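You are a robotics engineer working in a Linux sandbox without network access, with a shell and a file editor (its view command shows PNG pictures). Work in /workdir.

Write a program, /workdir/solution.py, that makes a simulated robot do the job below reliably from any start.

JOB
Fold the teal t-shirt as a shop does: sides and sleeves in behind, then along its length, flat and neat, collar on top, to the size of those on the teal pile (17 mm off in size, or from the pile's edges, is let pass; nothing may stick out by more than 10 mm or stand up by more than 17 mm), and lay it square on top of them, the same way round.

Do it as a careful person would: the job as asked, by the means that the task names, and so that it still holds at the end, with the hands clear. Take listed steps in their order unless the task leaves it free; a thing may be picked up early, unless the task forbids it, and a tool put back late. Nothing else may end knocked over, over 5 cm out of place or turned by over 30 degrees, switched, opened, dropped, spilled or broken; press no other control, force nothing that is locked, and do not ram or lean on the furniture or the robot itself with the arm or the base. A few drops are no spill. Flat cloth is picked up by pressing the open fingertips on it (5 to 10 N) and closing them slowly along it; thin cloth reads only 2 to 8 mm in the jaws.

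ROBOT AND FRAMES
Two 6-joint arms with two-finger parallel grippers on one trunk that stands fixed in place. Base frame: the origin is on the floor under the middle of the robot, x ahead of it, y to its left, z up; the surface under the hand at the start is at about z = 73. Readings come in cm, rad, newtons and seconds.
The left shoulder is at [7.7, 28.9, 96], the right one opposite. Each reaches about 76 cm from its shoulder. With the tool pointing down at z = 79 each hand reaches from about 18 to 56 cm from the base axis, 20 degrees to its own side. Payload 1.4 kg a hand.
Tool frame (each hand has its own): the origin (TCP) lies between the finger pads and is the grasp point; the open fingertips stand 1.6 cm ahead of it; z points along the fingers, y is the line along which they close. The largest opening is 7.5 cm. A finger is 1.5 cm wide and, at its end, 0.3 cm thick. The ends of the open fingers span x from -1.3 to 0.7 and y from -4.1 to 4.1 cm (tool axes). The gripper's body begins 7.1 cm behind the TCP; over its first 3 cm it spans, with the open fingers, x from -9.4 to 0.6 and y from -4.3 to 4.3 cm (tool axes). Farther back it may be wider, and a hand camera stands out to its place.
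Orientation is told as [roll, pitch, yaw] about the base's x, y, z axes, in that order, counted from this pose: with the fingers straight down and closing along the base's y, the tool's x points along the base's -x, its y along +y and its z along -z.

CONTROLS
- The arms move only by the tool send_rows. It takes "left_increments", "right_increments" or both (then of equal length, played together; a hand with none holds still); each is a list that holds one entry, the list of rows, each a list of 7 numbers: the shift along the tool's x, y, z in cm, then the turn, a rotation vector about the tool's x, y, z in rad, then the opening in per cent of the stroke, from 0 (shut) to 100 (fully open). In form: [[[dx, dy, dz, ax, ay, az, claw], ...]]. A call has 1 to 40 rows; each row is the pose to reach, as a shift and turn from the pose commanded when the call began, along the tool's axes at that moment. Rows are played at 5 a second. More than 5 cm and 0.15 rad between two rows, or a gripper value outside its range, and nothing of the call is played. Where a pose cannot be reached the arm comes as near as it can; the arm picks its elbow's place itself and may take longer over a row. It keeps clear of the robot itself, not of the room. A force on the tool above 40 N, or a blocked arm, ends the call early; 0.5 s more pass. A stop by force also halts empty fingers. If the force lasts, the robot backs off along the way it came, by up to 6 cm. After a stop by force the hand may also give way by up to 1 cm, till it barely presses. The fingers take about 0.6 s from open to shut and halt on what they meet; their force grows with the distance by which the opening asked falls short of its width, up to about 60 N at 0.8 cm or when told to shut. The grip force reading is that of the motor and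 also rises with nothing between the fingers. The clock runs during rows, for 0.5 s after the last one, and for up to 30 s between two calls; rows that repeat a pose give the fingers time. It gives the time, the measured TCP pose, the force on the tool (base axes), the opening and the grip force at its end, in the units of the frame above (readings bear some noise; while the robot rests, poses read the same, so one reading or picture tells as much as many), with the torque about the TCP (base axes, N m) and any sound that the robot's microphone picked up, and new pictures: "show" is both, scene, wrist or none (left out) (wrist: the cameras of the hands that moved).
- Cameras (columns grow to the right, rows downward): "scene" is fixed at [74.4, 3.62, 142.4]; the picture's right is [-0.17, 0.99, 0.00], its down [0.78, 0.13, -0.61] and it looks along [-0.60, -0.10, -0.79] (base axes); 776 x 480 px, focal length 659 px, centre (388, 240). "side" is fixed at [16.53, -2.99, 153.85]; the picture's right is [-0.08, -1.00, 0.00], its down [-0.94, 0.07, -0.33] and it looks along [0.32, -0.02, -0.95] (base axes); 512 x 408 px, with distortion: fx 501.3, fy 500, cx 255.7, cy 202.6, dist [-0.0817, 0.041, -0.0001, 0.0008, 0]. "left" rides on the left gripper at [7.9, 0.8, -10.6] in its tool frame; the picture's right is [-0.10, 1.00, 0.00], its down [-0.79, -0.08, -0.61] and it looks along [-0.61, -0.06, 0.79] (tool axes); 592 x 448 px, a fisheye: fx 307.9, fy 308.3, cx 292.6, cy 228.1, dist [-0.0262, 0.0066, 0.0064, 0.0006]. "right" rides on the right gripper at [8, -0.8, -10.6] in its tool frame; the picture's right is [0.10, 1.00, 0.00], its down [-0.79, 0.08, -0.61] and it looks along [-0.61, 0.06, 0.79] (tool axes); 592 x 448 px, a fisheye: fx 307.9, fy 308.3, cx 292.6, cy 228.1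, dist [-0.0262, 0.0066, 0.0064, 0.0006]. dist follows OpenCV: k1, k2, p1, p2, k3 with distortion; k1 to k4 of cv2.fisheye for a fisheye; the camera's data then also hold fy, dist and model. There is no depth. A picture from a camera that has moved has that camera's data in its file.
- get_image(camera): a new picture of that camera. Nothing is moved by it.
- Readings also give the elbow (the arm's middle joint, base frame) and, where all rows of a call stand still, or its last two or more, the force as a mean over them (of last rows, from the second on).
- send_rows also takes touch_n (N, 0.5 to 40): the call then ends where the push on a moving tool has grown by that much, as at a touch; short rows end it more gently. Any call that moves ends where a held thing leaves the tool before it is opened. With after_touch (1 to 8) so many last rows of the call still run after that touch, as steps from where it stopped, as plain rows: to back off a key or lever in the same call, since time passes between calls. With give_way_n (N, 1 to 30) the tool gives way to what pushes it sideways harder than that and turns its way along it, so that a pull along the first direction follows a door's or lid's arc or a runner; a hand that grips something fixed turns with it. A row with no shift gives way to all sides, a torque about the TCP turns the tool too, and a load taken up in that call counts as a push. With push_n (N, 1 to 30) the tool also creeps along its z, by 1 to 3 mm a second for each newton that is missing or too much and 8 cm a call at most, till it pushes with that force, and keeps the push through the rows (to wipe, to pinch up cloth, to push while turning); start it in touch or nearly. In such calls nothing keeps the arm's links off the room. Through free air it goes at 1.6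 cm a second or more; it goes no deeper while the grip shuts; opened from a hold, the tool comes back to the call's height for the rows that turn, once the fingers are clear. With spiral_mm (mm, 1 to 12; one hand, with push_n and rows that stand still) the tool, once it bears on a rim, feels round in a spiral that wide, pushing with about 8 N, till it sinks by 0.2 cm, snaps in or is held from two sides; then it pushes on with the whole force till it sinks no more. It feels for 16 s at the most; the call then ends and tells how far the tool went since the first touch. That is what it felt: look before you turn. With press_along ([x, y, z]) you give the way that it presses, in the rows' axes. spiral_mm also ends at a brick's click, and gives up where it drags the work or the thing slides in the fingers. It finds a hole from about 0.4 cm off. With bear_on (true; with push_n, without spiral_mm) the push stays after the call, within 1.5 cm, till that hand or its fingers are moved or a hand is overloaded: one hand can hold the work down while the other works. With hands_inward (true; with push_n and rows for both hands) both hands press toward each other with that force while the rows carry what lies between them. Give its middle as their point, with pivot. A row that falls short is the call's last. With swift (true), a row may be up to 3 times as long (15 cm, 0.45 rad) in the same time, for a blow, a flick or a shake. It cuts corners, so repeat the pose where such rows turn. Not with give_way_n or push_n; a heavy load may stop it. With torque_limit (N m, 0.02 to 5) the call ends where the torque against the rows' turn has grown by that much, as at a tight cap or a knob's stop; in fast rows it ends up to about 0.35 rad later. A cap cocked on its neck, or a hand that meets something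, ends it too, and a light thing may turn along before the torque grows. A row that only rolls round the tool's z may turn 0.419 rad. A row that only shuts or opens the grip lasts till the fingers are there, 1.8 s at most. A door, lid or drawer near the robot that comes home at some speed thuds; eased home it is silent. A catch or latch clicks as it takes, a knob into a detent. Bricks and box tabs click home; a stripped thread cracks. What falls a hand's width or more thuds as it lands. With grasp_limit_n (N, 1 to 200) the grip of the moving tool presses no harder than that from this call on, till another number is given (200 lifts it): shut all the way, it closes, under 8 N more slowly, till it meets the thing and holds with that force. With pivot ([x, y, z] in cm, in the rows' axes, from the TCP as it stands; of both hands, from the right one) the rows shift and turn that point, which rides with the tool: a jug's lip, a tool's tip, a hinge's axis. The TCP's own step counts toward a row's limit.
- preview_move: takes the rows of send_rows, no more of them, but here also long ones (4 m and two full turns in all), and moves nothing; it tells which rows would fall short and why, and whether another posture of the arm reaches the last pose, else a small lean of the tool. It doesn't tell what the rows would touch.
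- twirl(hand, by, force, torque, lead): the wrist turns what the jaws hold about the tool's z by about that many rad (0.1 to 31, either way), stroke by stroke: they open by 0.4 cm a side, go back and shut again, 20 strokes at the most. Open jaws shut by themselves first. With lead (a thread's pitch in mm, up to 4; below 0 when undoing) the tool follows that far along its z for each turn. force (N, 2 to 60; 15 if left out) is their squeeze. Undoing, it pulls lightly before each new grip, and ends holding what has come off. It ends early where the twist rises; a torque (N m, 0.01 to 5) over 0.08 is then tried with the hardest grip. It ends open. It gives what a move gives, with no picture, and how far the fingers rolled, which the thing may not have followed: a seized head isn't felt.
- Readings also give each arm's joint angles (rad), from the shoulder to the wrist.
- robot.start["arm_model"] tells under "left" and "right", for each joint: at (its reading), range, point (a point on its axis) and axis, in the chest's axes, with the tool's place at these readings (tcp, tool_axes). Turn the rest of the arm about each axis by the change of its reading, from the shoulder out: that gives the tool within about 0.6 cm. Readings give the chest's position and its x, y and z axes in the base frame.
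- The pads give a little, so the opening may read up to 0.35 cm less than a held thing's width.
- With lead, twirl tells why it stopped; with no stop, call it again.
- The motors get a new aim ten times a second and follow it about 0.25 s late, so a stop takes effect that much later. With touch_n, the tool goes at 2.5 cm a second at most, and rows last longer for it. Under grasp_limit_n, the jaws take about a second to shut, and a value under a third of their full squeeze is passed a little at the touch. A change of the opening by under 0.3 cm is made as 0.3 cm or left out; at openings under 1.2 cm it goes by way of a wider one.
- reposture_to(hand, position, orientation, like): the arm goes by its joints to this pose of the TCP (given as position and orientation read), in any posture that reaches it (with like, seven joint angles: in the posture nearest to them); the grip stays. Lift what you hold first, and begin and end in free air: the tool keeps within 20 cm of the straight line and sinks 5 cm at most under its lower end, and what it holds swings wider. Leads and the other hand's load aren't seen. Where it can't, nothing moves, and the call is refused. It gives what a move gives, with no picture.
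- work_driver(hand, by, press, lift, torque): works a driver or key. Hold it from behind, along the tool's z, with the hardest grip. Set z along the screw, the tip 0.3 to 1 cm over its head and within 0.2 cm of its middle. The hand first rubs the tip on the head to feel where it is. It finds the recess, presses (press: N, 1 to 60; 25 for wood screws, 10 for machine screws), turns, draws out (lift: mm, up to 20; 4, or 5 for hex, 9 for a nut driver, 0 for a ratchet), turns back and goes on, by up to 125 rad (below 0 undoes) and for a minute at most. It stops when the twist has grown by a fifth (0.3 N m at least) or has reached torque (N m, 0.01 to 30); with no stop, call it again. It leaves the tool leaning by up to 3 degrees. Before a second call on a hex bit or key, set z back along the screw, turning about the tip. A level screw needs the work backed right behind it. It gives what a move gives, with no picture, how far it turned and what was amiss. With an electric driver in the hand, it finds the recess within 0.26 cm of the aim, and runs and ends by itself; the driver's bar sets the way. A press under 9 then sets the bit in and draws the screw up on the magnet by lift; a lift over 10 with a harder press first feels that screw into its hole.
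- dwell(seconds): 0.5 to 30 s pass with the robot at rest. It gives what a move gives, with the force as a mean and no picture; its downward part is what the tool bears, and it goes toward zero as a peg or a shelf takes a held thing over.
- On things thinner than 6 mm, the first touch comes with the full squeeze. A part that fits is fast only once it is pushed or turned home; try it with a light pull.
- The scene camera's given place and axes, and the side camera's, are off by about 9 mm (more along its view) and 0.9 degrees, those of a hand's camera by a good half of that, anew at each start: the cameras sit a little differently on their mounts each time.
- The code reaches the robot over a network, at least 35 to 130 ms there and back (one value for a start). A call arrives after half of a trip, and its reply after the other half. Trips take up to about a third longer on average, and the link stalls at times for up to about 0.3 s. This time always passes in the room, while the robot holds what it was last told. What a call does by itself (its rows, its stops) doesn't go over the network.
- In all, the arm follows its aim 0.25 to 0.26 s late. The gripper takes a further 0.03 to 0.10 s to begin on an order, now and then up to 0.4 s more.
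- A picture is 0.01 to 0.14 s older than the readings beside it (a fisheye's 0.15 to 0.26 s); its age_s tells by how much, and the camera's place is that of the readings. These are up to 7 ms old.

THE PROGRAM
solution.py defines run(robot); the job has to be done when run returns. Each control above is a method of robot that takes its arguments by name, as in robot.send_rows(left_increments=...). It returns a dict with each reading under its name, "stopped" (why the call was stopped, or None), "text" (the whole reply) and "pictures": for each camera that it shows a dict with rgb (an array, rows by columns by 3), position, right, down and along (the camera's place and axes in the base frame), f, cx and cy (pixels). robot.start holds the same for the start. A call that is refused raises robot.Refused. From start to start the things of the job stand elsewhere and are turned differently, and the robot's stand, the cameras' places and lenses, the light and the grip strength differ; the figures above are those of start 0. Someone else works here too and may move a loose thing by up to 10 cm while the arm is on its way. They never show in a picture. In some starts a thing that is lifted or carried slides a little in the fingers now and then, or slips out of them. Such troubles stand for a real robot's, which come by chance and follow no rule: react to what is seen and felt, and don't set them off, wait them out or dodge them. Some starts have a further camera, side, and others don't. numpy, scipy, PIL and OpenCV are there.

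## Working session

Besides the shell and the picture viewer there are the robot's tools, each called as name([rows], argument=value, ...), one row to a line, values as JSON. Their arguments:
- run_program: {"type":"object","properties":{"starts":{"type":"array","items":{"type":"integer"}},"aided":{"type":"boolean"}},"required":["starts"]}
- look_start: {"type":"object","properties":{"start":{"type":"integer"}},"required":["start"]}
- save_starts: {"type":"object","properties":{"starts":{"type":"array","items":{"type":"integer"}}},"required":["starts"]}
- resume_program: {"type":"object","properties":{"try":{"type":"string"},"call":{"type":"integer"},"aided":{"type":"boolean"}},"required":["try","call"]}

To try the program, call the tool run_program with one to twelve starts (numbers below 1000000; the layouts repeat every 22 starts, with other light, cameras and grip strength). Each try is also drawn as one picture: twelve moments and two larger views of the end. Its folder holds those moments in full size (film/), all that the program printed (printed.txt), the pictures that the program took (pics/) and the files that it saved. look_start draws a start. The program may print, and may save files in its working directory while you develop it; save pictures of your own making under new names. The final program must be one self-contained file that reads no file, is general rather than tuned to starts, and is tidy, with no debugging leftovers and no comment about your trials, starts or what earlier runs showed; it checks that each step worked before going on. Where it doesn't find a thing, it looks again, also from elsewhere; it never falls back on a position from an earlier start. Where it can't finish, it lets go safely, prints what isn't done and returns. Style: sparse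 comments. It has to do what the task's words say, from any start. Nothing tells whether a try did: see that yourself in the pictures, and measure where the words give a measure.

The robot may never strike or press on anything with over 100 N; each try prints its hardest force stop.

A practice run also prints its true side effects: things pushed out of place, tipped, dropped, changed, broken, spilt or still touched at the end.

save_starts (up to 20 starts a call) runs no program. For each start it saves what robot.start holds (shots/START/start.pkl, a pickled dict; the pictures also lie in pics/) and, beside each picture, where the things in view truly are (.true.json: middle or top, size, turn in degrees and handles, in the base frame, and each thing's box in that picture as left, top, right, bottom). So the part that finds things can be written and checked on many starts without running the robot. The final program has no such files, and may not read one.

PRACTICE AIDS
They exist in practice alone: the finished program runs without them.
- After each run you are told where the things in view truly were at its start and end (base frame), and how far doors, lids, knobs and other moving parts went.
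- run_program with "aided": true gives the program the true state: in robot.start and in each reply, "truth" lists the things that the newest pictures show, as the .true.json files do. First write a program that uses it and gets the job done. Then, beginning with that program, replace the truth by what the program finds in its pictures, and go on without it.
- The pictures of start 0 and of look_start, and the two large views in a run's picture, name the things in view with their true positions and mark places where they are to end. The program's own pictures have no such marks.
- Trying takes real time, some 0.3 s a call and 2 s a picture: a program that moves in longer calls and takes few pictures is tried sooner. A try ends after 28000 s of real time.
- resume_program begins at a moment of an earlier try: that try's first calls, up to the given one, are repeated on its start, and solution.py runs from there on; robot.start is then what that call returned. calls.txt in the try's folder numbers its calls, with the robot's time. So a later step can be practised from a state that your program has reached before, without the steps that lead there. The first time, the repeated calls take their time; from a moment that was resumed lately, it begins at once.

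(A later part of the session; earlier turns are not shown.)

```bash
cd /workdir; sed -n 1,330p src/c_job.py
```

```text
WORK = Frame((27.4, 0, TABLE), 0.)
NEAREST, SHOULDER_REACH = 28.6, 61.
SLEEVE_WIDTH, HEM_WIDTH = 8.7, 8.55
DETOUR = np.array([(41., -10., TABLE), (50., -3., TABLE)])
LOOKOUTS = ((35, 22, 26), (40, 16, 24), (31, 29, 27))
OVERVIEW = (-6, 0, 20)
GRIP, SLACK, BITE, HEAP = 8, 0.7, 4., 0.68
TOW_LEAD = (0., 1.35)
TOLERANCE, SQUARE = 1.7, 1.5


def home(hand, lookout=LOOKOUTS[0]):
    return np.multiply(lookout, [1, SIGN[hand], 1]) + TABLE * UP


class Job:
    def __init__(self, robot):
        self.hands = Hands(robot)
        self.pile = self.home_errors = self.overview_errors = self.pile_errors = None
        self.views = []
        self.drags = self.tugs = 0
        self.towed = False

    def go_home(self, lookout=LOOKOUTS[0]):
        ways = {}
        for h in HANDS:
            arm = self.hands[h]
            if self.home_errors:
                arm.errors = self.home_errors[h]
            tip = arm.goal.tip
            ways[h] = [Step(tip + 4 * UP - 3 * arm.outward(tip))] * int(tip[2] < TABLE + 15)
            ways[h].append(Step(home(h, lookout), tool(0, (-rad(4), 0)), 0.))
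        return self.hands.go(ways, 4.5, 0.14, rest=2, look=True, grasp_limit_n=200)

    def find_pile(self):
        arm = self.hands['left']
        for x, y in ((30, 42), (40, 32), (30, 54), (44, 52), (26, 32)):
            tip = np.array([x, y, TABLE + 26])
            R = arm.leaning(tip, lambda t: tool(0, -rad(t) * arm.outward(tip)), 3)
            view, = self.hands.go({'left': [Step(tip, R, 0.)]}, 4.5, rest=2, look=True)
            frame = find_print(view, Frame((45, 45, TABLE + PILE_HEIGHT), 0.), 40, 60)
            if frame:
                Print(frame).fit([view], (8, 4, 2))
                self.pile = frame
                return
        raise Impasse('the teal pile was not found')

    def find_shirt(self, stages=STAGES):
        """The shirt as both hands see it from home; the first fit also finds the errors of their readings."""
        first = self.home_errors is None
        for lookout in LOOKOUTS:
            self.views = self.go_home(lookout)
            shirt = find_shirt(self.views, self.pile, ['flat'] if first else stages)
            if shirt:
                shirt.fit(self.views, (40, 30, 15, 8, 4, 3), (0.4, 3.) if first else (0.2, 0.7))
                if misfit(shirt, self.views, self.pile) < 40:
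                    break
        else:
            raise Setback('it does not lie flat and neat' if shirt else 'it was not found')
        if first:
            for view in self.views:
                view.arm.adopt(view)
                view.moved = np.zeros(6)
            self.home_errors = {h: self.hands[h].errors for h in HANDS}
        return shirt

    def aim(self, shirt, views):
        """Refine the outline and the hands' poses by close views."""
        shirt.fit(self.views + views, (30, 15, 8, 4, 3), (0.3, 1.2))
        if min(view.agreement for view in views) < 0.4:
            raise Setback('it is not where it was seen')
        for view in views:
            view.arm.adopt(view)

    def drag(self, shirt):
        """Pull the flat shirt toward the work place by whichever edge leads."""
        S = shirt.frame
        low = {v: max(5, (28.2 - S(0, v)[0]) / S.u[0]) for v in (-13.5, 13.5)}
        edges = {'collar': (0, (35, 17), (35, -17), (5, 5)), 'hem': (180, (3, 12), (3, -12), (10, 10)),
                 'right': (-90, (low[-13.5], -13.5), (30, -19), (35, 12)),
                 'left': (90, (30, 19), (low[13.5], 13.5), (12, 35))}
        moves = {name: pulls(np.subtract(spots, (MIDDLE, 0)), (way - 40, way + 40), GYRATION)
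                 for name, (way, *spots, _) in edges.items()}
        plans = []
        for names in [(n,) for n in edges] + [(a, b) for a in ('collar', 'hem', 'right') for b in ('right', 'left')
                                              if a != b]:
            A = np.hstack([moves[n] for n in names])
            x, left_over = nnls(np.vstack([A, np.full(A.shape[1], 0.06)]), np.r_[S.twist_to(WORK), 0])
            twist = A[:, :4] @ x[:4]
            if np.linalg.norm(twist) > 0.5:
                plans.append((left_over + 0.7 * len(names), names[0], twist))
        _, name, twist = min(plans, key=lambda plan: plan[0])
        twist = twist + SLACK * unit(twist)
        T, spots, rolls = S.slid(twist), dict(zip(HANDS, edges[name][1:3])), dict(zip(HANDS, edges[name][3]))
        count = int(max(np.linalg.norm(S(*spot) - T(*spot)) for spot in spots.values()) / 1.3) + 2
        above, slide = {}, {}
        for h, spot in spots.items():
            arm = self.hands[h]
            R0, R1 = (arm.leaning(p, lambda t: tool(0, [0, SIGN[h] * rad(rolls[h]), 0] - rad(t) * arm.outward(p)))
                      for p in (S(*spot), T(*spot)))
            z = clearance(R0, 0.6) + 0.2
            above[h] = [Step(np.array([32, SIGN[h] * 12, TABLE + 12]), R0, 0.6)] * (rolls[h] > 30)
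            above[h] += [Step(S(*spot, 7), R0, 0.6), Step(S(*spot, z + 1.8))]
            slide[h] = [Step(S(*spot, z + dz), R0, 0.6) for dz in (1.2, 0.6, 0)]
            taut = 0.3 * unit(T(*spot) - T(*spots[OTHER[h]]))
            for k in np.arange(count + 1) / count:
                R = blend(R0, R1, k)
                slide[h].append(Step(S.slid(k * twist)(*spot, clearance(R, 0.6) + 0.2) + k * taut, R, 0.6, 3))
        self.hands.go(above, 4)
        self.hands.play(slide)

    def pinch(self, spots, gap, push, depth=0., spare=0.):
        """Press the open fingertips on the cloth, close them along it and lift a little.

        spots gives for each hand the middle of the jaws, the direction into the cloth and the hand's posture.
        The outer finger begins farther out by spare. Returns how much higher than expected each hand met the cloth.
        """
        def at(h, opening, inward, z=0.):
            middle, into, R = spots[h]
            return middle + (inward * gap - max(0, opening - gap)) / 2 * into + (clearance(R, opening) + depth + z) * UP

        wide = gap + spare
        self.hands.go({h: [Step(at(h, wide, 0, 1.2), spots[h][2], wide), Step(at(h, wide, 0)), Step(push=push)]
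                       for h in spots}, 0.6, grasp_limit_n=GRIP)
        higher = {h: max(0., self.hands[h].pose()[0][2] - self.hands[h].goal.tip[2]) for h in spots}
        self.hands.play({h: [Step(at(h, opening, 0, higher[h] / 2), spots[h][2], opening, push)
                             for opening in np.linspace(wide, 0, 10)[1:]] for h in spots}, burst=3, grasp_limit_n=GRIP)
        self.hands.go({h: [Step(at(h, 0, 0.6, 0.6 + higher[h])), Step(at(h, 0, 1, 1.2 + higher[h]))]
                       for h in spots}, 1.5, holding=spots)
        return higher

    def fold_side(self, shirt, own):
        """One hand takes the cuff, the other the corner of the hem, and both lay the side over the back."""
        other, g, gap = OTHER[own], SIGN[own], 4.5
        nominal = {own: np.array([32.3, g * 24.7]), other: np.array([3., g * 16.65])}

        def jaws(h):
            return shirt.frame(*nominal[h] + shirt.near(*nominal[h]) + [0, g * (0.7 - gap / 2)])

        S = shirt.frame
        R = {own: self.hands[own].leaning(jaws(own), lambda t: S.tool(-t, g), 18),
             other: self.hands[other].leaning(jaws(other), lambda t: S.tool(0, g, -8 * g) @ mat([0, -rad(t), 0]),
                                              0, 15, 1)}
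        self.aim(shirt, self.hands.go({
            own: [Step(jaws(own) + 6 * UP, R[own], gap), Step(jaws(own) + 2.7 * UP)],
            other: [Step(S(5, -g * 6, 14), S.tool(0, -g * 20), gap),
                    Step(jaws(other) - 3 * g * S.v + 5 * UP, S.tool(0, -g * 15)),
                    Step(jaws(other) + 2.7 * UP, R[other])]}, 4, rest=2, look=True))
        S = shirt.frame
        higher = self.pinch({h: (jaws(h), -g * S.v, R[h]) for h in HANDS}, gap, 7, spare=0.8)
        paths = {}
        for h, (u, v) in nominal.items():
            width = SLEEVE_WIDTH if h == own else HEM_WIDTH
            if shirt.stage == 'half':
                width += np.clip(0.8 * (width - shirt.edge(u + 4, 1)), -0.5, 1. if h == own else 0.3)
            begin = g * S.local(self.hands[h].goal.tip)[1]
            end = 2 * width - (g * v + 0.7 - gap) + (2.1 if h == own else 1.3)
            radius = (begin - end) / 2
            if h == own:
                R1 = self.hands[h].leaning(S(u, g * end, 2), lambda t: S.tool(
                    -min(t, 36), g * max(0, t - 36) + g * min(t, 36) * 0.3, -g * 12), 0, 66, 2.5)
                height, land, turned = 0.55 * radius, 1.8 if shirt.stage == 'flat' else 2.3, 2.6
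            else:
                R1, height, land, turned = S.tool(0, -g * 45), 2.5, 1.8, 1.3
            paths[h] = [Step(S(u, g * (end + radius * (1 + np.cos(a))),
                               higher[h] + 1.3 + (land - 1.3) * a / np.pi + height * np.sin(a)),
                             blend(R[h], R1, a / turned), 0.) for a in np.pi * np.arange(1, 17) / 16]
        try:
            self.hands.play(paths, holding=HANDS)
        except Setback:
            lost = min(range(16), key=lambda i: np.linalg.norm(paths[own][i].tip - self.hands[own].goal.tip))
            self.hands.play({h: path[lost::-1] for h, path in paths.items()})
            raise
        # The opened fingers stroke the pinched edges over, so that they unroll.
        cuff, hem = paths[own][-1].tip - 2.5 * g * S.v, paths[other][-1].tip - 3.8 * g * S.v - higher[other] / 2 * UP
        strokes = {own: (cuff + 0.8 * UP, cuff - 0.5 * g * S.v - 2 * S.u + 3 * UP),
                   other: (hem - 0.1 * UP, hem - 0.5 * g * S.v + 3 * UP)}
        self.hands.go({h: [Step(gap=1.6), Step(), *map(Step, tips)] for h, tips in strokes.items()}, 1.5)

    def slide(self, A, B, via=(), turn=0., push=5, depth=0.6):
        """The left hand presses its open fingers on the cloth at the frame A and takes it to B.

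        Cloth that slides turns without wrinkling, so the turn is spread over the way.
        """
        arm, gap = self.hands['left'], 7.4
        way = [A.o, *via, B.o]
        way[-1] = B.o + SLACK * unit(B.o - way[-2])
        length = np.linalg.norm(np.diff(way, axis=0), axis=1).sum()
        points = [A.o, *curve(way, int(length / 1.3) + 2)]
        frames = [Frame(point, A.yaw + min(1, k) * (B.yaw - A.yaw) + rad(turn))
                  for point, k in zip(points, np.linspace(0, 1.15, len(points)))]

        def posture(F, lean):
            return F.tool(-lean * F.u @ arm.outward(F.o))

        needed = {i: arm.least(frames[i].o, lambda t: posture(frames[i], t), 0, 36, 2)
                  for i in range(len(frames) - 1, -1, -3)}
        postures = [posture(F, max(lean - 1.5 * abs(i - j) for j, lean in needed.items()))
                    for i, F in enumerate(frames)]
        path = [Step(F(0, 0, depth + clearance(R, gap)), R, gap, push) for F, R in zip(frames, postures)]
        tip, R = path[0][:2]
        self.hands.go({'left': [Step(tip + 10 * UP, R, gap), Step(tip + 4 * UP)],
                       'right': [Step(np.array([30, -36, TABLE + 22]))]}, 4)
        self.hands.play({'left': arm.line([Step(tip), path[0]], 0.8) + path[1:] + path[-1:]})
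        self.hands.go({'left': [arm.back(7)]}, 2)

    def draw_near(self, shirt):
        """Pull the strip toward the robot till its shoulders are in easy reach."""
        S = shirt.axis(0, 42)
        way = S(42.5, 0)[0] - SHOULDER_REACH
        A = S.at(NEAREST + way - S.o[0], 0)
        aside = np.clip(S(42.5, 0)[1] - A.o[1], -way / 2, way / 2)
        self.slide(A, Frame(A.o + [-way, aside, 0], A.yaw - aside / 30), push=4, depth=0.3)

    def fold_length(self, shirt):
        """Lift the shoulders, draw the strip away from the robot and lay the collar down beyond the hem."""
        gap, first, last, lean, top = 4.6, 47, 128, 36, 16.5
        S = shirt.axis(0, 42)

        def across(h, turn):
            return np.sin(rad(turn)) * S.u + SIGN[h] * np.cos(rad(turn)) * S.v

        def posture(h, turn, lean, tilt, back=0.):
            tipped = mat(-rad(back) * S.v) @ mat(rad(tilt) * np.cross(UP, across(h, turn)))
            return tipped @ S.tool(0, 0, -SIGN[h] * turn) @ mat([0, -rad(lean), 0])

        def jaws(h):
            corner = np.array([42.5, SIGN[h] * HALF_WIDTH])
            return shirt.frame(*corner + shirt.near(*corner)) - (gap / 2 - 0.8) * across(h, first)

        R = {h: posture(h, first, lean, 5) for h in HANDS}
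        above = {h: jaws(h) - 2 * self.hands[h].outward(jaws(h)) + 6.5 * UP for h in HANDS}
        self.aim(shirt, self.hands.go({h: [Step(above[h] - 4 * S.u + 4 * UP, R[h], gap), Step(above[h])]
                                       for h in HANDS}, 4, rest=2, look=True))
        self.hands.go({h: [Step(jaws(h) + 3.5 * UP)] for h in HANDS})
        self.pinch({h: (jaws(h), -across(h, first), R[h]) for h in HANDS}, gap, 7, 0.2)

        S = shirt.axis(0, 42)
        grips = {h: S.local(self.hands[h].goal.tip) for h in HANDS}
        begin, uneven = (grips['left'][0] + grips['right'][0]) / 2, (grips['left'][0] - grips['right'][0]) / 2
        hem = 32.5 - S.o[0]
        end, crease, far = hem - 2, hem + 19.5, hem + 35.8

        def path(h, uneven):
            """The hand that holds more cloth keeps that much ahead along the strip, so that it hangs straight."""
            v, ahead = grips[h][1], SIGN[h] * uneven
            wide = v + 0.6 * SIGN[h]
            keys = [(begin, 1.8, v, 0, first, lean, 5, 0), ((begin + far) / 2, 6, v, 35, first + 15, 32, 0, 24),
                    (far, 11, wide, 55, 80, 35, 0, 44), (far - 2.5, top - 1, wide, 70, 90, 32, 0, 44),
                    (crease, top, wide, 90, 90, 30, 0, 12),
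                    ((crease + end) / 2 - 1, 11.7, wide, 130, (90 + last) / 2, 30, 0, 3),
                    (end, 2.4, wide, 180, last, lean, 0, 8)]
            return [Step(S(u + ahead * np.cos(rad(slope)), v, z + ahead * np.sin(rad(slope))), posture(h, *angles), 0.)
                    for u, z, v, slope, *angles in curve(keys, 28)]

        views = self.hands.play({h: path(h, uneven)[:16] + path(h, uneven)[15:16] for h in HANDS},
                                look=True, holding=HANDS)
        shirt.frame = Frame(shirt.frame.o + (hem - shirt.end(S, 0)) * S.u, shirt.frame.yaw)
        shirt.used = (shirt.mix @ shirt.nominal)[:, 0] < 15
        shirt.fit(views, (40, 25, 12, 6, 3), (0.3, 1.2))
        off = np.zeros(3)
        if min(view.agreement for view in views) > 0.5:
            lower = shirt.axis(0, 15)
            off = np.clip(lower(shirt.end(lower, 0), 0) - S(hem, 0), -3.5, 3.5)
        self.hands.play({h: [step._replace(tip=step.tip + min(1, i / 6) * off)
                             for i, step in enumerate(path(h, uneven - 0.2 * off @ S.v)[16:], 1)] for h in HANDS},
                        holding=HANDS)
        ends = {h: self.hands[h].goal.tip - 4 * across(h, last) for h in HANDS}
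        self.hands.go({h: [Step(gap=1.8), Step(), Step(ends[h] + 0.3 * UP),
                           Step(ends[h] + SIGN[h] * S.v + 1.5 * S.u + 4 * UP)] for h in HANDS}, 1.2)

    def hover(self, P, spots):
        """What the left hand sees when it points at spots of a frame, each from its distance."""
        arm, views = self.hands['left'], []
        for u, v, distance in spots:
            for lean in range(-12, 60, 3):
                R = P.tool(-lean)
                tip = P(u, v) - distance * R[:, 2]
                if arm.reaches(tip, R, 1.5):
                    break
            views += self.hands.go({'left': [Step(tip, R, 0.)]}, 4, 0.14, rest=4, look=True, grasp_limit_n=200)
        return views

    def survey(self):
        """Measure the pile, and the left hand's errors over it."""
        arm = self.hands['left']
        views = self.hover(self.pile, (OVERVIEW, (-5, -8, 13), (-3, 5, 5)))
        frame = find_print(views[0], self.pile, 13, 45)
        dots = frame and Print(frame).fit(views, (12, 8, 4, 2), (0.3, 2.))
        if not dots or min(view.agreement for view in views) < 0.3:
            raise Setback('the pile is not where it was')
        arm.adopt(views[0])
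        self.overview_errors = arm.errors
        arm.adopt(views[-1])
        self.pile, self.pile_errors = dots.frame, arm.errors
        self.hands.go({'left': [arm.back(8)]}, 4)

    def beside(self):
        """Where the folded shirt waits for the tow: off the pile's far right corner, within reach."""
        places = [self.pile.at(u, -27.3, -PILE_HEIGHT, rad(-25)) for u in range(10, 2, -1)]
        return next((B for B in places if self.hands['left'].reaches(B.o, B.tool(-30), 2)), places[-1])

    def bring_beside(self, packet):
        """Slide the folded shirt to its place beside the pile; on the way it is turned round."""
        A, B = packet.middle(), self.beside()
        A = Frame(A.o, B.yaw + (A.yaw - B.yaw + 1.5 * np.pi) % (2 * np.pi) - 1.5 * np.pi)
        via, turn = (DETOUR, 35) if abs(A.yaw - B.yaw) > 1 else ([B(-4, -3)], 0)
        self.slide(A.at(-1.5, 0), B.at(-1.5, 0), via, turn, 4.5)
        self.towed = False
        self.survey()

    def look_beside(self):
        """The folded shirt, if the left hand sees it clearly on the table beside the pile."""
        arm = self.hands['left']
        for _ in range(2):
            arm.errors = self.pile_errors
            views = self.hover(self.beside(), (OVERVIEW, (-7, 6, 8)))
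            packet = find_shirt(views, self.pile, ['packet'])
            if packet and packet.fit(views, (30, 15, 8, 4, 3), (0.3, 1.)) and views[0].agreement > 0.5:
                arm.adopt(views[-1])
                return packet

    def scoop(self, pin, side, lean):
        """One finger pins the folded shirt at the frame pin while the other heaps its edge up from one side."""
        def step(opening, z=0.1, push=0.):
            tilt = np.arcsin(0.5 / max(opening, 2.))
            R = pin.rolled(-lean, side * np.degrees(tilt))
            return Step(pin(0, side * opening / 2 * np.cos(tilt), clearance(R, opening) + z), R, opening, push)

        gap = BITE + 1
```

```bash
cd /workdir; sed -n 331,800p src/c_job.py
```

```text
        self.hands.go({'left': [step(gap, 8), step(gap, 4)]}, 4, 0.14)
        self.hands.go({'left': [step(gap, 1.2), step(gap), step(gap, push=6)]}, 0.7, grasp_limit_n=GRIP)
        path = [step(opening, push=6) for opening in np.linspace(gap, 1.4, 9)[1:]]
        self.hands.play({'left': path + path[-1:] + [step(1., push=6)._replace(gap=0.)] * 3}, burst=6,
                        grasp_limit_n=GRIP)
        self.hands.go({'left': [step(1., 1.7)._replace(gap=0.)]}, 1., holding=['left'])

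    def corner(self, packet, side):
        """Where to pin an end of the crease, at which both halves join, with the jaws along the diagonal."""
        return Frame(packet.frame(*packet.corners[side]), packet.middle().yaw + side * np.pi / 4).at(0, -side * BITE)

    def draw(self, pin, side, keys):
        """Take a corner along keys: u, v and z on the pile, and the hand's turn and roll in degrees."""
        arm, P = self.hands['left'], self.pile

        def step(u, v, z, turn, roll, lean):
            return Step(P(u, v, z), P.at(0, 0, 0, rad(side * 45 + turn)).rolled(-lean, side * roll), 0.)

        # Near the shoulder the wrist leans away from it, to make room for the camera.
        upright = int(min(-6, np.linalg.norm((P(*keys[-1][:2]) - arm.points[0])[:2]) - 30))
        lean = max(arm.least(P(*key[:3]), lambda t: step(*key, t).R, upright, 36, 3) for key in keys)
        self.scoop(pin, side, lean)
        arm.errors, self.towed = self.pile_errors, True
        # A thin hold lies nearer to the tip of the corner and has to go farther.
        keys = np.array(keys)
        keys[-2:, :2] += np.outer([0.7, 1], [-1, side]) * np.clip(2.2 * (HEAP - arm.gap), -0.4, 0.5)
        count = 4 + int(0.75 * np.linalg.norm(np.diff(keys, axis=0)[:, :2], axis=1).sum())
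        self.hands.play({'left': [step(*key, lean) for key in curve(keys, count)]}, holding=['left'])
        # The jaws open away from the inner finger, which then strokes the heaped edge flat.
        tip = arm.goal.tip + 1.5 * unit(side * P.v - P.u)
        self.hands.go({'left': [Step(tip, gap=4.), Step(), Step(tip + 2.5 * side * P.v + 0.7 * UP),
                                Step(tip + 2.5 * side * P.v + 6 * UP)]}, 1.2)

    def tow(self, packet):
        """Draw the folded shirt onto the pile. It trails like a cart, so the way curves till it has swung square."""
        P, S, pin = self.pile, packet.middle(), self.corner(packet, 1)
        u, v = S.local(pin(0, 0.5)) + TOW_LEAD
        self.draw(pin, 1, [(*P.local(pin.o), 2.5 - PILE_HEIGHT, np.degrees(S.yaw - P.yaw), 14),
                           (8, -9, 4, -41, 18), (6, v - 6.25, 6, -37, 18), (0.75, v - 1.55, 5.5, -22, 18),
                           (u + 3.5, v - 0.35, 3.4, -8, 6), (u, v, 1.7, 0, 0)])

    def look_on_pile(self):
        """The outline of the shirt on the pile; its print shows that it lies face up and the right way round."""
        arm = self.hands['left']
        for spot in (OVERVIEW, (-4, -4, 22)):
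            arm.errors = self.overview_errors
            view, = self.views = self.hover(self.pile, [spot])
            arm.errors = self.pile_errors
            top = find_print(view, self.pile.at(0, 0, PACKET_HEIGHT), 14, 45)
            packet = top and Outline('packet', top.at(-CENTRE, 0, -PACKET_HEIGHT))
            if packet and packet.fit([view], (30, 15, 8, 4, 3), (0.01, 0.03)) and view.agreement > 0.5:
                return packet
        raise Setback('its print and outline are not seen there')

    def overhang(self, points):
        """How far points reach past the pile's edges; the farthest count most."""
        return np.linalg.norm(np.maximum(np.abs(self.pile.local(points)) - [HALF_LENGTH, HALF_WIDTH], 0).ravel(), 6)

    def tug(self, packet):
        """Pull a shirt that reaches past the pile's edges by an end of its crease, if that helps."""
        P, S, plans = self.pile, packet.middle(), []
        outline = S.local(packet.frame(*packet.corners.T)).T
        for side in (1, -1):
            twists = pulls([S.local(self.corner(packet, side).o)], side * np.arange(65, 206, 10), PACKET_GYRATION).T
            plans += [(side, S.at(k * u, k * v, 0, k * turn / PACKET_GYRATION))
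                      for u, v, turn in twists for k in np.arange(0.4, 2.3, 0.1)]
        side, T = min(plans, key=lambda plan: self.overhang(plan[1](*outline)))
        if self.overhang(S(*outline)) < max(SQUARE, self.overhang(T(*outline)) + 0.25):
            return False
        pin = self.corner(packet, side)
        start, end = P.local(pin.o), P.local(T(*S.local(pin.o)))
        held, turns = P.local(pin(0, 0.5 * side)), np.degrees([S.yaw - P.yaw, T.yaw - P.yaw])
        move = end - start + SLACK * unit(end - start)
        self.tugs += 1
        self.draw(pin, side, [(*held, 2.5, turns[0], 14), (*held + move / 2, 3, turns.mean(), 7),
                              (*held + move, 1.7, turns[1], 0)])
        return True

    def pat(self):
        """Press the crease and the sides flat."""
        arm, P, gap = self.hands['left'], self.pile, 5.5
        for u, v, turn in ((-9.3, -4.7, 0), (-9.3, 4.7, 0), (-3, 5.5, 45), (-3, -5.5, -45)):
            R = arm.leaning(P(u, v, 8), lambda t: P.tool(-t, 0, turn), -12, 36)
            tip = P(u, v, 1 + clearance(R, gap))
            self.hands.go({'left': [Step(tip + 6 * UP, R, gap)]}, 4, 0.14)
            self.hands.go({'left': [Step(tip), Step(push=2.), Step(push=2.), Step(tip + 6 * UP)]}, 1.2)

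    def fold(self):
        """Take the next step of the folding; true once the folded shirt has been sent to the pile."""
        shirt = self.find_shirt()
        if shirt.stage == 'flat':
            off = shirt.frame.o - WORK.o
            if self.drags < 5 and (not -1.1 < off[0] < 2 or abs(off[1]) > 2 or abs(shirt.frame.yaw) > rad(3)):
                self.drags += 1
                self.drag(shirt)
            else:
                self.fold_side(shirt, 'left')
        elif shirt.stage == 'half':
            self.fold_side(shirt, 'right')
        elif shirt.stage == 'strip' and shirt.frame(42.5, 0)[0] > SHOULDER_REACH + 1.8:
            self.draw_near(shirt)
        elif shirt.stage == 'strip':
            self.fold_length(shirt)
        else:
            self.find_pile()
            self.bring_beside(shirt)
            return True

    def stack(self):
        """Take the next step toward the top of the pile; true once the shirt has left the table."""
        packet = self.look_beside()
        if not packet and self.towed:
            return True
        if packet:
            A, B = packet.middle(), self.beside()
            clear = self.pile.local(packet.frame(*packet.corners.T))[:, 1].max() < -HALF_WIDTH - 2
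            if clear and np.linalg.norm(A.o - B.o) < 4 and A.u @ B.u > np.cos(rad(20)):
                self.tow(packet)
                return True
        self.bring_beside(packet or self.find_shirt(['packet']))

    def square(self):
        return self.tugs > 2 or not self.tug(self.look_on_pile())

    def check(self):
        packet = self.look_on_pile()
        corners = self.pile.local(packet.frame(*packet.corners.T))
        off = np.abs(np.r_[-corners.min(0), corners.max(0)] - [HALF_LENGTH, HALF_WIDTH] * 2).max()
        if off > TOLERANCE + 0.4:
            raise Impasse(f'the shirt lies on the pile, but an edge is {10 * off:.0f} mm off')
        if packet.juts(self.views[0], self.pile):
            raise Impasse('the shirt lies on the pile, but a part of it sticks out')
        return True

    def let_go(self):
        """Open the hands and lift them clear, one at a time, so that one that is stuck does not keep the other."""
        for h in HANDS:
            arm = self.hands[h]
            aside = np.clip(home(h) - arm.goal.tip, -2, 2) * [1, 1, 0]
            with suppress(Setback):
                self.hands.go({h: [Step(gap=2.5), Step(), Step(arm.goal.tip + aside + 6 * UP)]}, 1.5, rest=1)
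                arm.settle()

    def persist(self, step, tries, task):
        """Repeat a step till it returns true; after a setback the hands let go first."""
        setbacks = []
        for _ in range(tries):
            try:
                if step():
                    return
            except Setback as setback:
                setbacks.append(setback)
                self.let_go()
                if len(setbacks) > 3:
                    break
        raise Impasse(f'the shirt is not {task}' + (f' ({setbacks[-1]})' if setbacks else ''))

    def do(self):
        self.find_pile()
        self.persist(self.fold, 14, 'folded')
        self.persist(self.stack, 6, 'on the pile')
        self.persist(self.square, 6, 'square on the pile')
        self.pat()
        self.persist(self.check, 2, 'flat on the pile')


def run(robot):
    job = Job(robot)
    try:
        job.do()
        print('The shirt is folded and lies on the pile.')
    except Exception as trouble:
        job.let_go()
        print('Not done:', trouble if isinstance(trouble, Impasse) else f'the job broke off ({trouble})')
    try:
        job.go_home()
    except Setback as trouble:
        print('The hands are not back home:', trouble)
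```

```bash
cd /workdir; cat src/dbg.py src/x14.py src/x15.py; cat dev/sum.sh; cat dev/off.py; cat dev/t58.py; ls runs | tail -30
```

```text
# ---- development hooks ----
import os, sys, time, pickle, traceback, copy
np.set_printoptions(precision=2, suppress=True, linewidth=200)
START = int(os.getcwd().split('start')[-1].split('_')[0]) if 'start' in os.getcwd() else 0
DBG = dict(n=0, t0=time.time(), last=None, job=None, truth={})
def log(*a):
    with open('log.txt', 'a') as f: print(*a, file=f)
def _truth(name='teal t-shirt'): return DBG['truth'].get(name)
def _caller():
    f = sys._getframe(2)
    while f and f.f_code.co_name in ('send', 'play', 'go', '_send', '_fit', '<dictcomp>', '<listcomp>'): f = f.f_back
    return f.f_code.co_name
def _note(r):
    for t in sorted(r.get('truth') or [], key=lambda t: t['centre'][2]):
        if t['name'] == 'teal t-shirt' or t['centre'][2] > 75.5: DBG['truth'][t['name']] = t
_send0 = Hands.send
def _send(self, paths, options):
    if options.get('show') and DBG.get('both'): options = dict(options, show='both')
    r = _send0(self, paths, options); DBG['n'] += 1; DBG['last'] = r; tag = _caller(); _note(r)
    log(f"#{DBG['n']} {tag} t={r['t']:.1f} real={time.time()-DBG['t0']:.0f} {r['stopped'] or ''}", ' '.join(l[:10] + l[55:] for l in r['text'].split('\n') if 'out of reach' in l))
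    for h in paths:
        A = self[h]; p, R = A.pose()
        log('   ', h[0], p, 'err', p - A.goal.tip, np.degrees(vec(R @ A.goal.R.T)).round(1), 'F', r[h + '_contact_force'], 'w', r[h + '_width'], 'g', r[h + '_grip_force'])
    for t in r.get('truth') or []:
        if t['name'] == 'teal t-shirt' and r.get('pictures'): log('    T', t.get('own_corners'), t.get('neck'), 'top', t.get('top_z'))
    J = DBG['job']
    if r.get('pictures') and J:
        pickle.dump(dict(r=dict(r), arms={h: {**A.__dict__, 'goal': tuple(A.goal)} for h, A in self.arms.items()}, tag=tag, hands=list(paths),
                         home=J.home_errors, pile=J.pile and (J.pile.o, J.pile.yaw), pile_errors=getattr(J, 'pile_errors', None), overview=J.overview_errors, truth=DBG['truth']), open(f"c{DBG['n']:03d}.pkl", 'wb'))
    return r
Hands.send = _send
_rows0 = Arm.rows
def _rows(self, path):
    aim = self.aim; rows = _rows0(self, path); J = DBG['job']
    if J and not DBG.get('mock'):
        with open('aims.pkl', 'ab') as f: pickle.dump((DBG['n'] + 1, [h for h in HANDS if J.hands[h] is self][0], aim, rows), f)
    return rows
Arm.rows = _rows
_fit0 = Shape.fit
def _fit(self, views, *a):
    t0 = time.process_time(); _fit0(self, views, *a); F = self.frame
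    log('  FIT', _caller(), getattr(self, 'stage', 'print'), F.o, np.degrees(F.yaw).round(1), f'cpu {time.process_time()-t0:.2f}')
    for v in views: log('      view', v.moved[:3], np.degrees(v.moved[3:]).round(1), 'agree', round(v.agreement, 2))
    if isinstance(self, Outline):
        log('      du', self.offset[:, 0].round(1)); log('      dv', self.offset[:, 1].round(1)); t = _truth()
        if t: log('      neck err', (self.neck() - t['neck'])[:2], 'corners', [F.local(np.array(c)).round(1).tolist() for c in t['own_corners']])
    else:
        t = _truth('folded teal t-shirt')
        if t: log('      pile true in fit', F.local(np.array(t['centre'])), round((t['yaw'] + 90 - np.degrees(F.yaw) + 180) % 360 - 180, 1))
    return self
Shape.fit = _fit
_misfit0 = misfit
def misfit(*a):
    m = _misfit0(*a); log('      misfit', m); return m
def rel():
    t, p = _truth(), _truth('folded teal t-shirt')
    if not (t and p): return
    Q = Frame((*p['centre'][:2], 77.2), rad(p['yaw'] + 90)); f = lambda x: ((np.array(x) - Q.o) @ np.c_[Q.u, Q.v, UP]).round(1).tolist()
    log('REL centre', f(t['centre']), 'corners', f(t['corners']), 'neck', f(t['neck']), 'hem', f(t['own_corners'][:2]), 'top', round(t['top_z'] - 77.2, 1))
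_rec0 = Job.let_go
def _rec(self):
    if sys.exc_info()[1]: log('SETBACK', repr(sys.exc_info()[1]))
    _rec0(self)
Job.let_go = _rec
_init0 = Job.__init__
def _init(self, robot): _init0(self, robot); DBG['job'] = self; _note(robot.start)
Job.__init__ = _init
def restore(robot, run, n):
    d = pickle.load(open(f'/workdir/runs/{run[:3]}_start{run[4:]}/c{int(n):03d}.pkl', 'rb')); J = Job.__new__(Job); H = J.hands = Hands.__new__(Hands); H.robot = robot; H.arms = {}
    for h in HANDS:
        A = H.arms[h] = Arm.__new__(Arm); A.__dict__.update(d['arms'][h]); A.goal = Step(*A.goal)
    J.home_errors, J.pile, J.pile_errors = d['home'], d['pile'] and Frame(*d['pile']), d['pile_errors']
    J.overview_errors = d.get('overview'); J.drags = J.tugs = 0; J.towed = False
    J.views = [View(d['r']['pictures'][h], H[h]) for h in d['hands']]; DBG.update(n=int(n), job=J, last=d['r'], truth=d['truth']); return J
_run0 = run
def run(robot):
    try: globals().get('experiment', _run0)(robot)
    except Exception: log(traceback.format_exc()); print('error')


def note(J, packet, tag):
    P = J.pile; M = packet.middle(); C = P.local(packet.frame(*packet.corners.T))
    log('PLACED', tag, P.local(M.o), np.degrees(M.yaw - P.yaw).round(1), 'edges', np.r_[-C.min(0), C.max(0)] - [HALF_LENGTH, HALF_WIDTH] * 2); rel()
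_look0 = Job.look_on_pile
def _look(self):
    try: packet = _look0(self)
    except Setback: rel(); raise
    note(self, packet, DBG.get('tag')); return packet
Job.look_on_pile = _look
_draw0 = Job.draw
def _draw(self, pin, side, keys):
    DBG['tag'] = 'tow' if len(keys) > 3 else 'tug'; log('TUG' if len(keys) == 3 else 'WAY', side, np.array(keys)[:, :2].round(1).tolist()); _draw0(self, pin, side, keys)
Job.draw = _draw
_tow0 = Job.tow
def _tow(self, packet):
    P = self.pile; S = packet.middle(); log('GRIP', P.local(S.o), np.degrees(S.yaw - P.yaw).round(1), 'w', [round(float(packet.edge(u, 1) + packet.edge(u, -1)), 1) for u in (23, 32, 42)]); _tow0(self, packet)
Job.tow = _tow
_pat0 = Job.pat
def _pat(self):
    DBG['tag'] = 'pat'; _pat0(self)
Job.pat = _pat
def mock_patch(M):
    global rel
    rel = lambda: None; DBG["mock"] = True


_play0 = Hands.play
def _play(self, paths, look=False, holding=(), burst=20, **options):
    f = sys._getframe(1)
    while f.f_code.co_name == 'go': f = f.f_back
    if f.f_code.co_name in ('pinch', 'fold_side') and not look:
        options['show'] = 'wrist'
        if f.f_code.co_name == 'fold_side': burst = 4
    return _play0(self, paths, look, holding, burst, **options)
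Hands.play = _play
def _caller():
    f = sys._getframe(2)
    while f and f.f_code.co_name in ('send', 'play', '_play', 'go', '_send', '_fit', '<dictcomp>', '<listcomp>'): f = f.f_back
    return f.f_code.co_name
def experiment(robot):
    J = Job(robot); J.find_pile()
    while True:
        shirt = J.find_shirt()
        if shirt.stage != 'flat': break
        J.find_shirt = lambda: shirt; J.fold(); del J.find_shirt
#!/bin/bash
for d in $(ls -d /workdir/runs/$1_* | sort -t t -k3 -n); do echo "== $(basename $d) $(head -c 200 $d/printed.txt | tr '\n' ' ')"; grep -e '^GRIP' -e '^PLACED' -e '^TUG' -e '^REL' -e SETBACK -e Error -e '^NOTE' $d/log.txt | cut -c1-260 | sed -e 's/corners.*neck/neck/' -e 's/hem.*top/top/' | sed -z 's/\nREL/ |/g'; done
import sys,os,pickle,re,glob; sys.path[:0]=['/workdir','/workdir/dev']
os.makedirs('/tmp/t10',exist_ok=True); os.chdir('/tmp/t10')
from solution import *
import solution as SOL
SOL.log=lambda *a: None
def runs(prefix):
    return [prefix[:3]+'_'+d.split('start')[1] for d in sorted(glob.glob(f'/workdir/runs/{prefix[:3]}_start{prefix[4:] or "*"}'),key=lambda d:int(d.split('start')[1]))]
def path(run): return f'/workdir/runs/{run[:3]}_start{run[4:]}'
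def calls(run,tag=None):
    return [int(n) for n,t in re.findall(r'^#(\d+) (\S+)',open(path(run)+'/log.txt').read(),re.M) if tag in(None,t) and os.path.exists(path(run)+f'/c{int(n):03d}.pkl')]
def at(run,n): return restore(None,run,n)
def true_pile():
    p=DBG['truth']['folded teal t-shirt']; return Frame((*p['centre'][:2],77.2),rad(p['yaw']+90))
def ortho(view,F,ur,vr,z=0,k=12):
    U,V=np.meshgrid(np.arange(ur[1],ur[0],-1/k),np.arange(vr[1],vr[0],-1/k),indexing='ij'); q=view.project(F(U,V,z)).astype(np.float32)
    im=cv2.remap(view.picture['rgb'],q[...,0],q[...,1],cv2.INTER_CUBIC)[...,::-1]
    return np.clip(im*(170/np.percentile(view.picture['rgb'],90)),0,255).astype(np.uint8).copy(), (lambda u,v:(int((vr[1]-v)*k),int((ur[1]-u)*k)))
def sheet(ims,cols,name='m.png'):
    ims=list(ims)+[ims[0]*0]*(-len(ims)%cols); cv2.imwrite('/workdir/dev/'+name,np.vstack([np.hstack(ims[i:i+cols]) for i in range(0,len(ims),cols)]))
def heights(views,F,ur,vr,zs,k=6,win=4.):
    U,V=np.meshgrid(np.arange(ur[1],ur[0],-1/k),np.arange(vr[1],vr[0],-1/k),indexing='ij'); G=lambda a,s:cv2.GaussianBlur(a,(0,0),s)
    gs=[np.log(v.picture['rgb'].astype(np.float32).sum(2)+10) for v in views]; sc=[]
    for z in zs:
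        o=[]
        for v,g in zip(views,gs):
            q=v.project(F(U,V,z)).astype(np.float32); a=cv2.remap(G(g,0.7),q[...,0],q[...,1],cv2.INTER_LINEAR); a=a-G(a,2.5); o.append(a/np.sqrt(G(a*a,2.5)+2e-5))
        sc.append(sum(G(o[i]*o[j],win) for i in range(len(o)) for j in range(i))/(len(o)*(len(o)-1)/2))
    sc=np.array(sc); from scipy.ndimage import gaussian_filter1d,median_filter
    sc=gaussian_filter1d(sc,1,axis=0); return median_filter(np.array(zs)[sc.argmax(0)],5),sc.max(0)
def colour(Z,C,lo=0,hi=6):
    im=cv2.applyColorMap(np.clip((Z-lo)/(hi-lo)*255,0,255).astype(np.uint8),cv2.COLORMAP_TURBO); im[C<0.2]//=4; return im
exec(open('/workdir/dev/off.py').read())
VAR=[((30,15,8,4,3),(0.3,1.2)),((50,30,15,8,4,3),(0.3,1.2)),((50,30,15,8,4,3),(0.6,1.5)),((60,40,25,15,8,4,3),(0.8,1.5))]
for run in sum((runs(r) for r in sys.argv[1].split(',')),[]):
  T=open(path(run)+'/log.txt').read(); blocks=re.split(r'(?m)^(?=#\d+ )',T)
  for stage in sys.argv[2].split(','):
    ns=[int(b.split()[0][1:]) for b in blocks if 'FIT aim '+stage in b]
    if not ns: continue
    n=ns[0]; out=[]
    J=at(run,n-1); home0=J.views; P=J.pile; shirt0=find_shirt(home0,P,[stage]).fit(home0,(40,30,15,8,4,3),(0.2,0.7))
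    J=at(run,n); views0=J.views
    for reaches,doubt in VAR:
        home,views=[copy.copy(v) for v in home0],[copy.copy(v) for v in views0]; shirt=copy.deepcopy(shirt0)
        shirt.fit(home+views,reaches,doubt); s=''
        for v,v0 in zip(views,views0):
            idx,seen,across=shirt.match(v,60); pts=shirt.points(v)[idx]; miss=((v.project(pts)-seen)*across).sum(1); near=np.linalg.norm((pts-v.tip)[:,:2],axis=1)<6
            A=copy.copy(v.arm); A.adopt(v); rel_=shirt.frame.local(A.chain(v.q)[0]+A.shift); u,vv=rel_; d=shirt.near(u,vv)
            s+=' %5.1f %5.1f %d/%-2d'%(*(rel_-d),(np.abs(miss[near])>8).sum(),near.sum())
        out.append(s)
    print(run.ljust(7),stage,'|'.join(out),flush=True)
037_start306
038_start128
038_start129
038_start2
038_start272
038_start286
038_start289
038_start290
038_start292
038_start295
038_start296
038_start297
038_start306
039_start124
039_start128
039_start129
039_start272
039_start283
039_start286
039_start290
039_start292
039_start295
039_start296
039_start72
039_start77
040_start129
040_start283
040_start286
040_start292
040_start306
```

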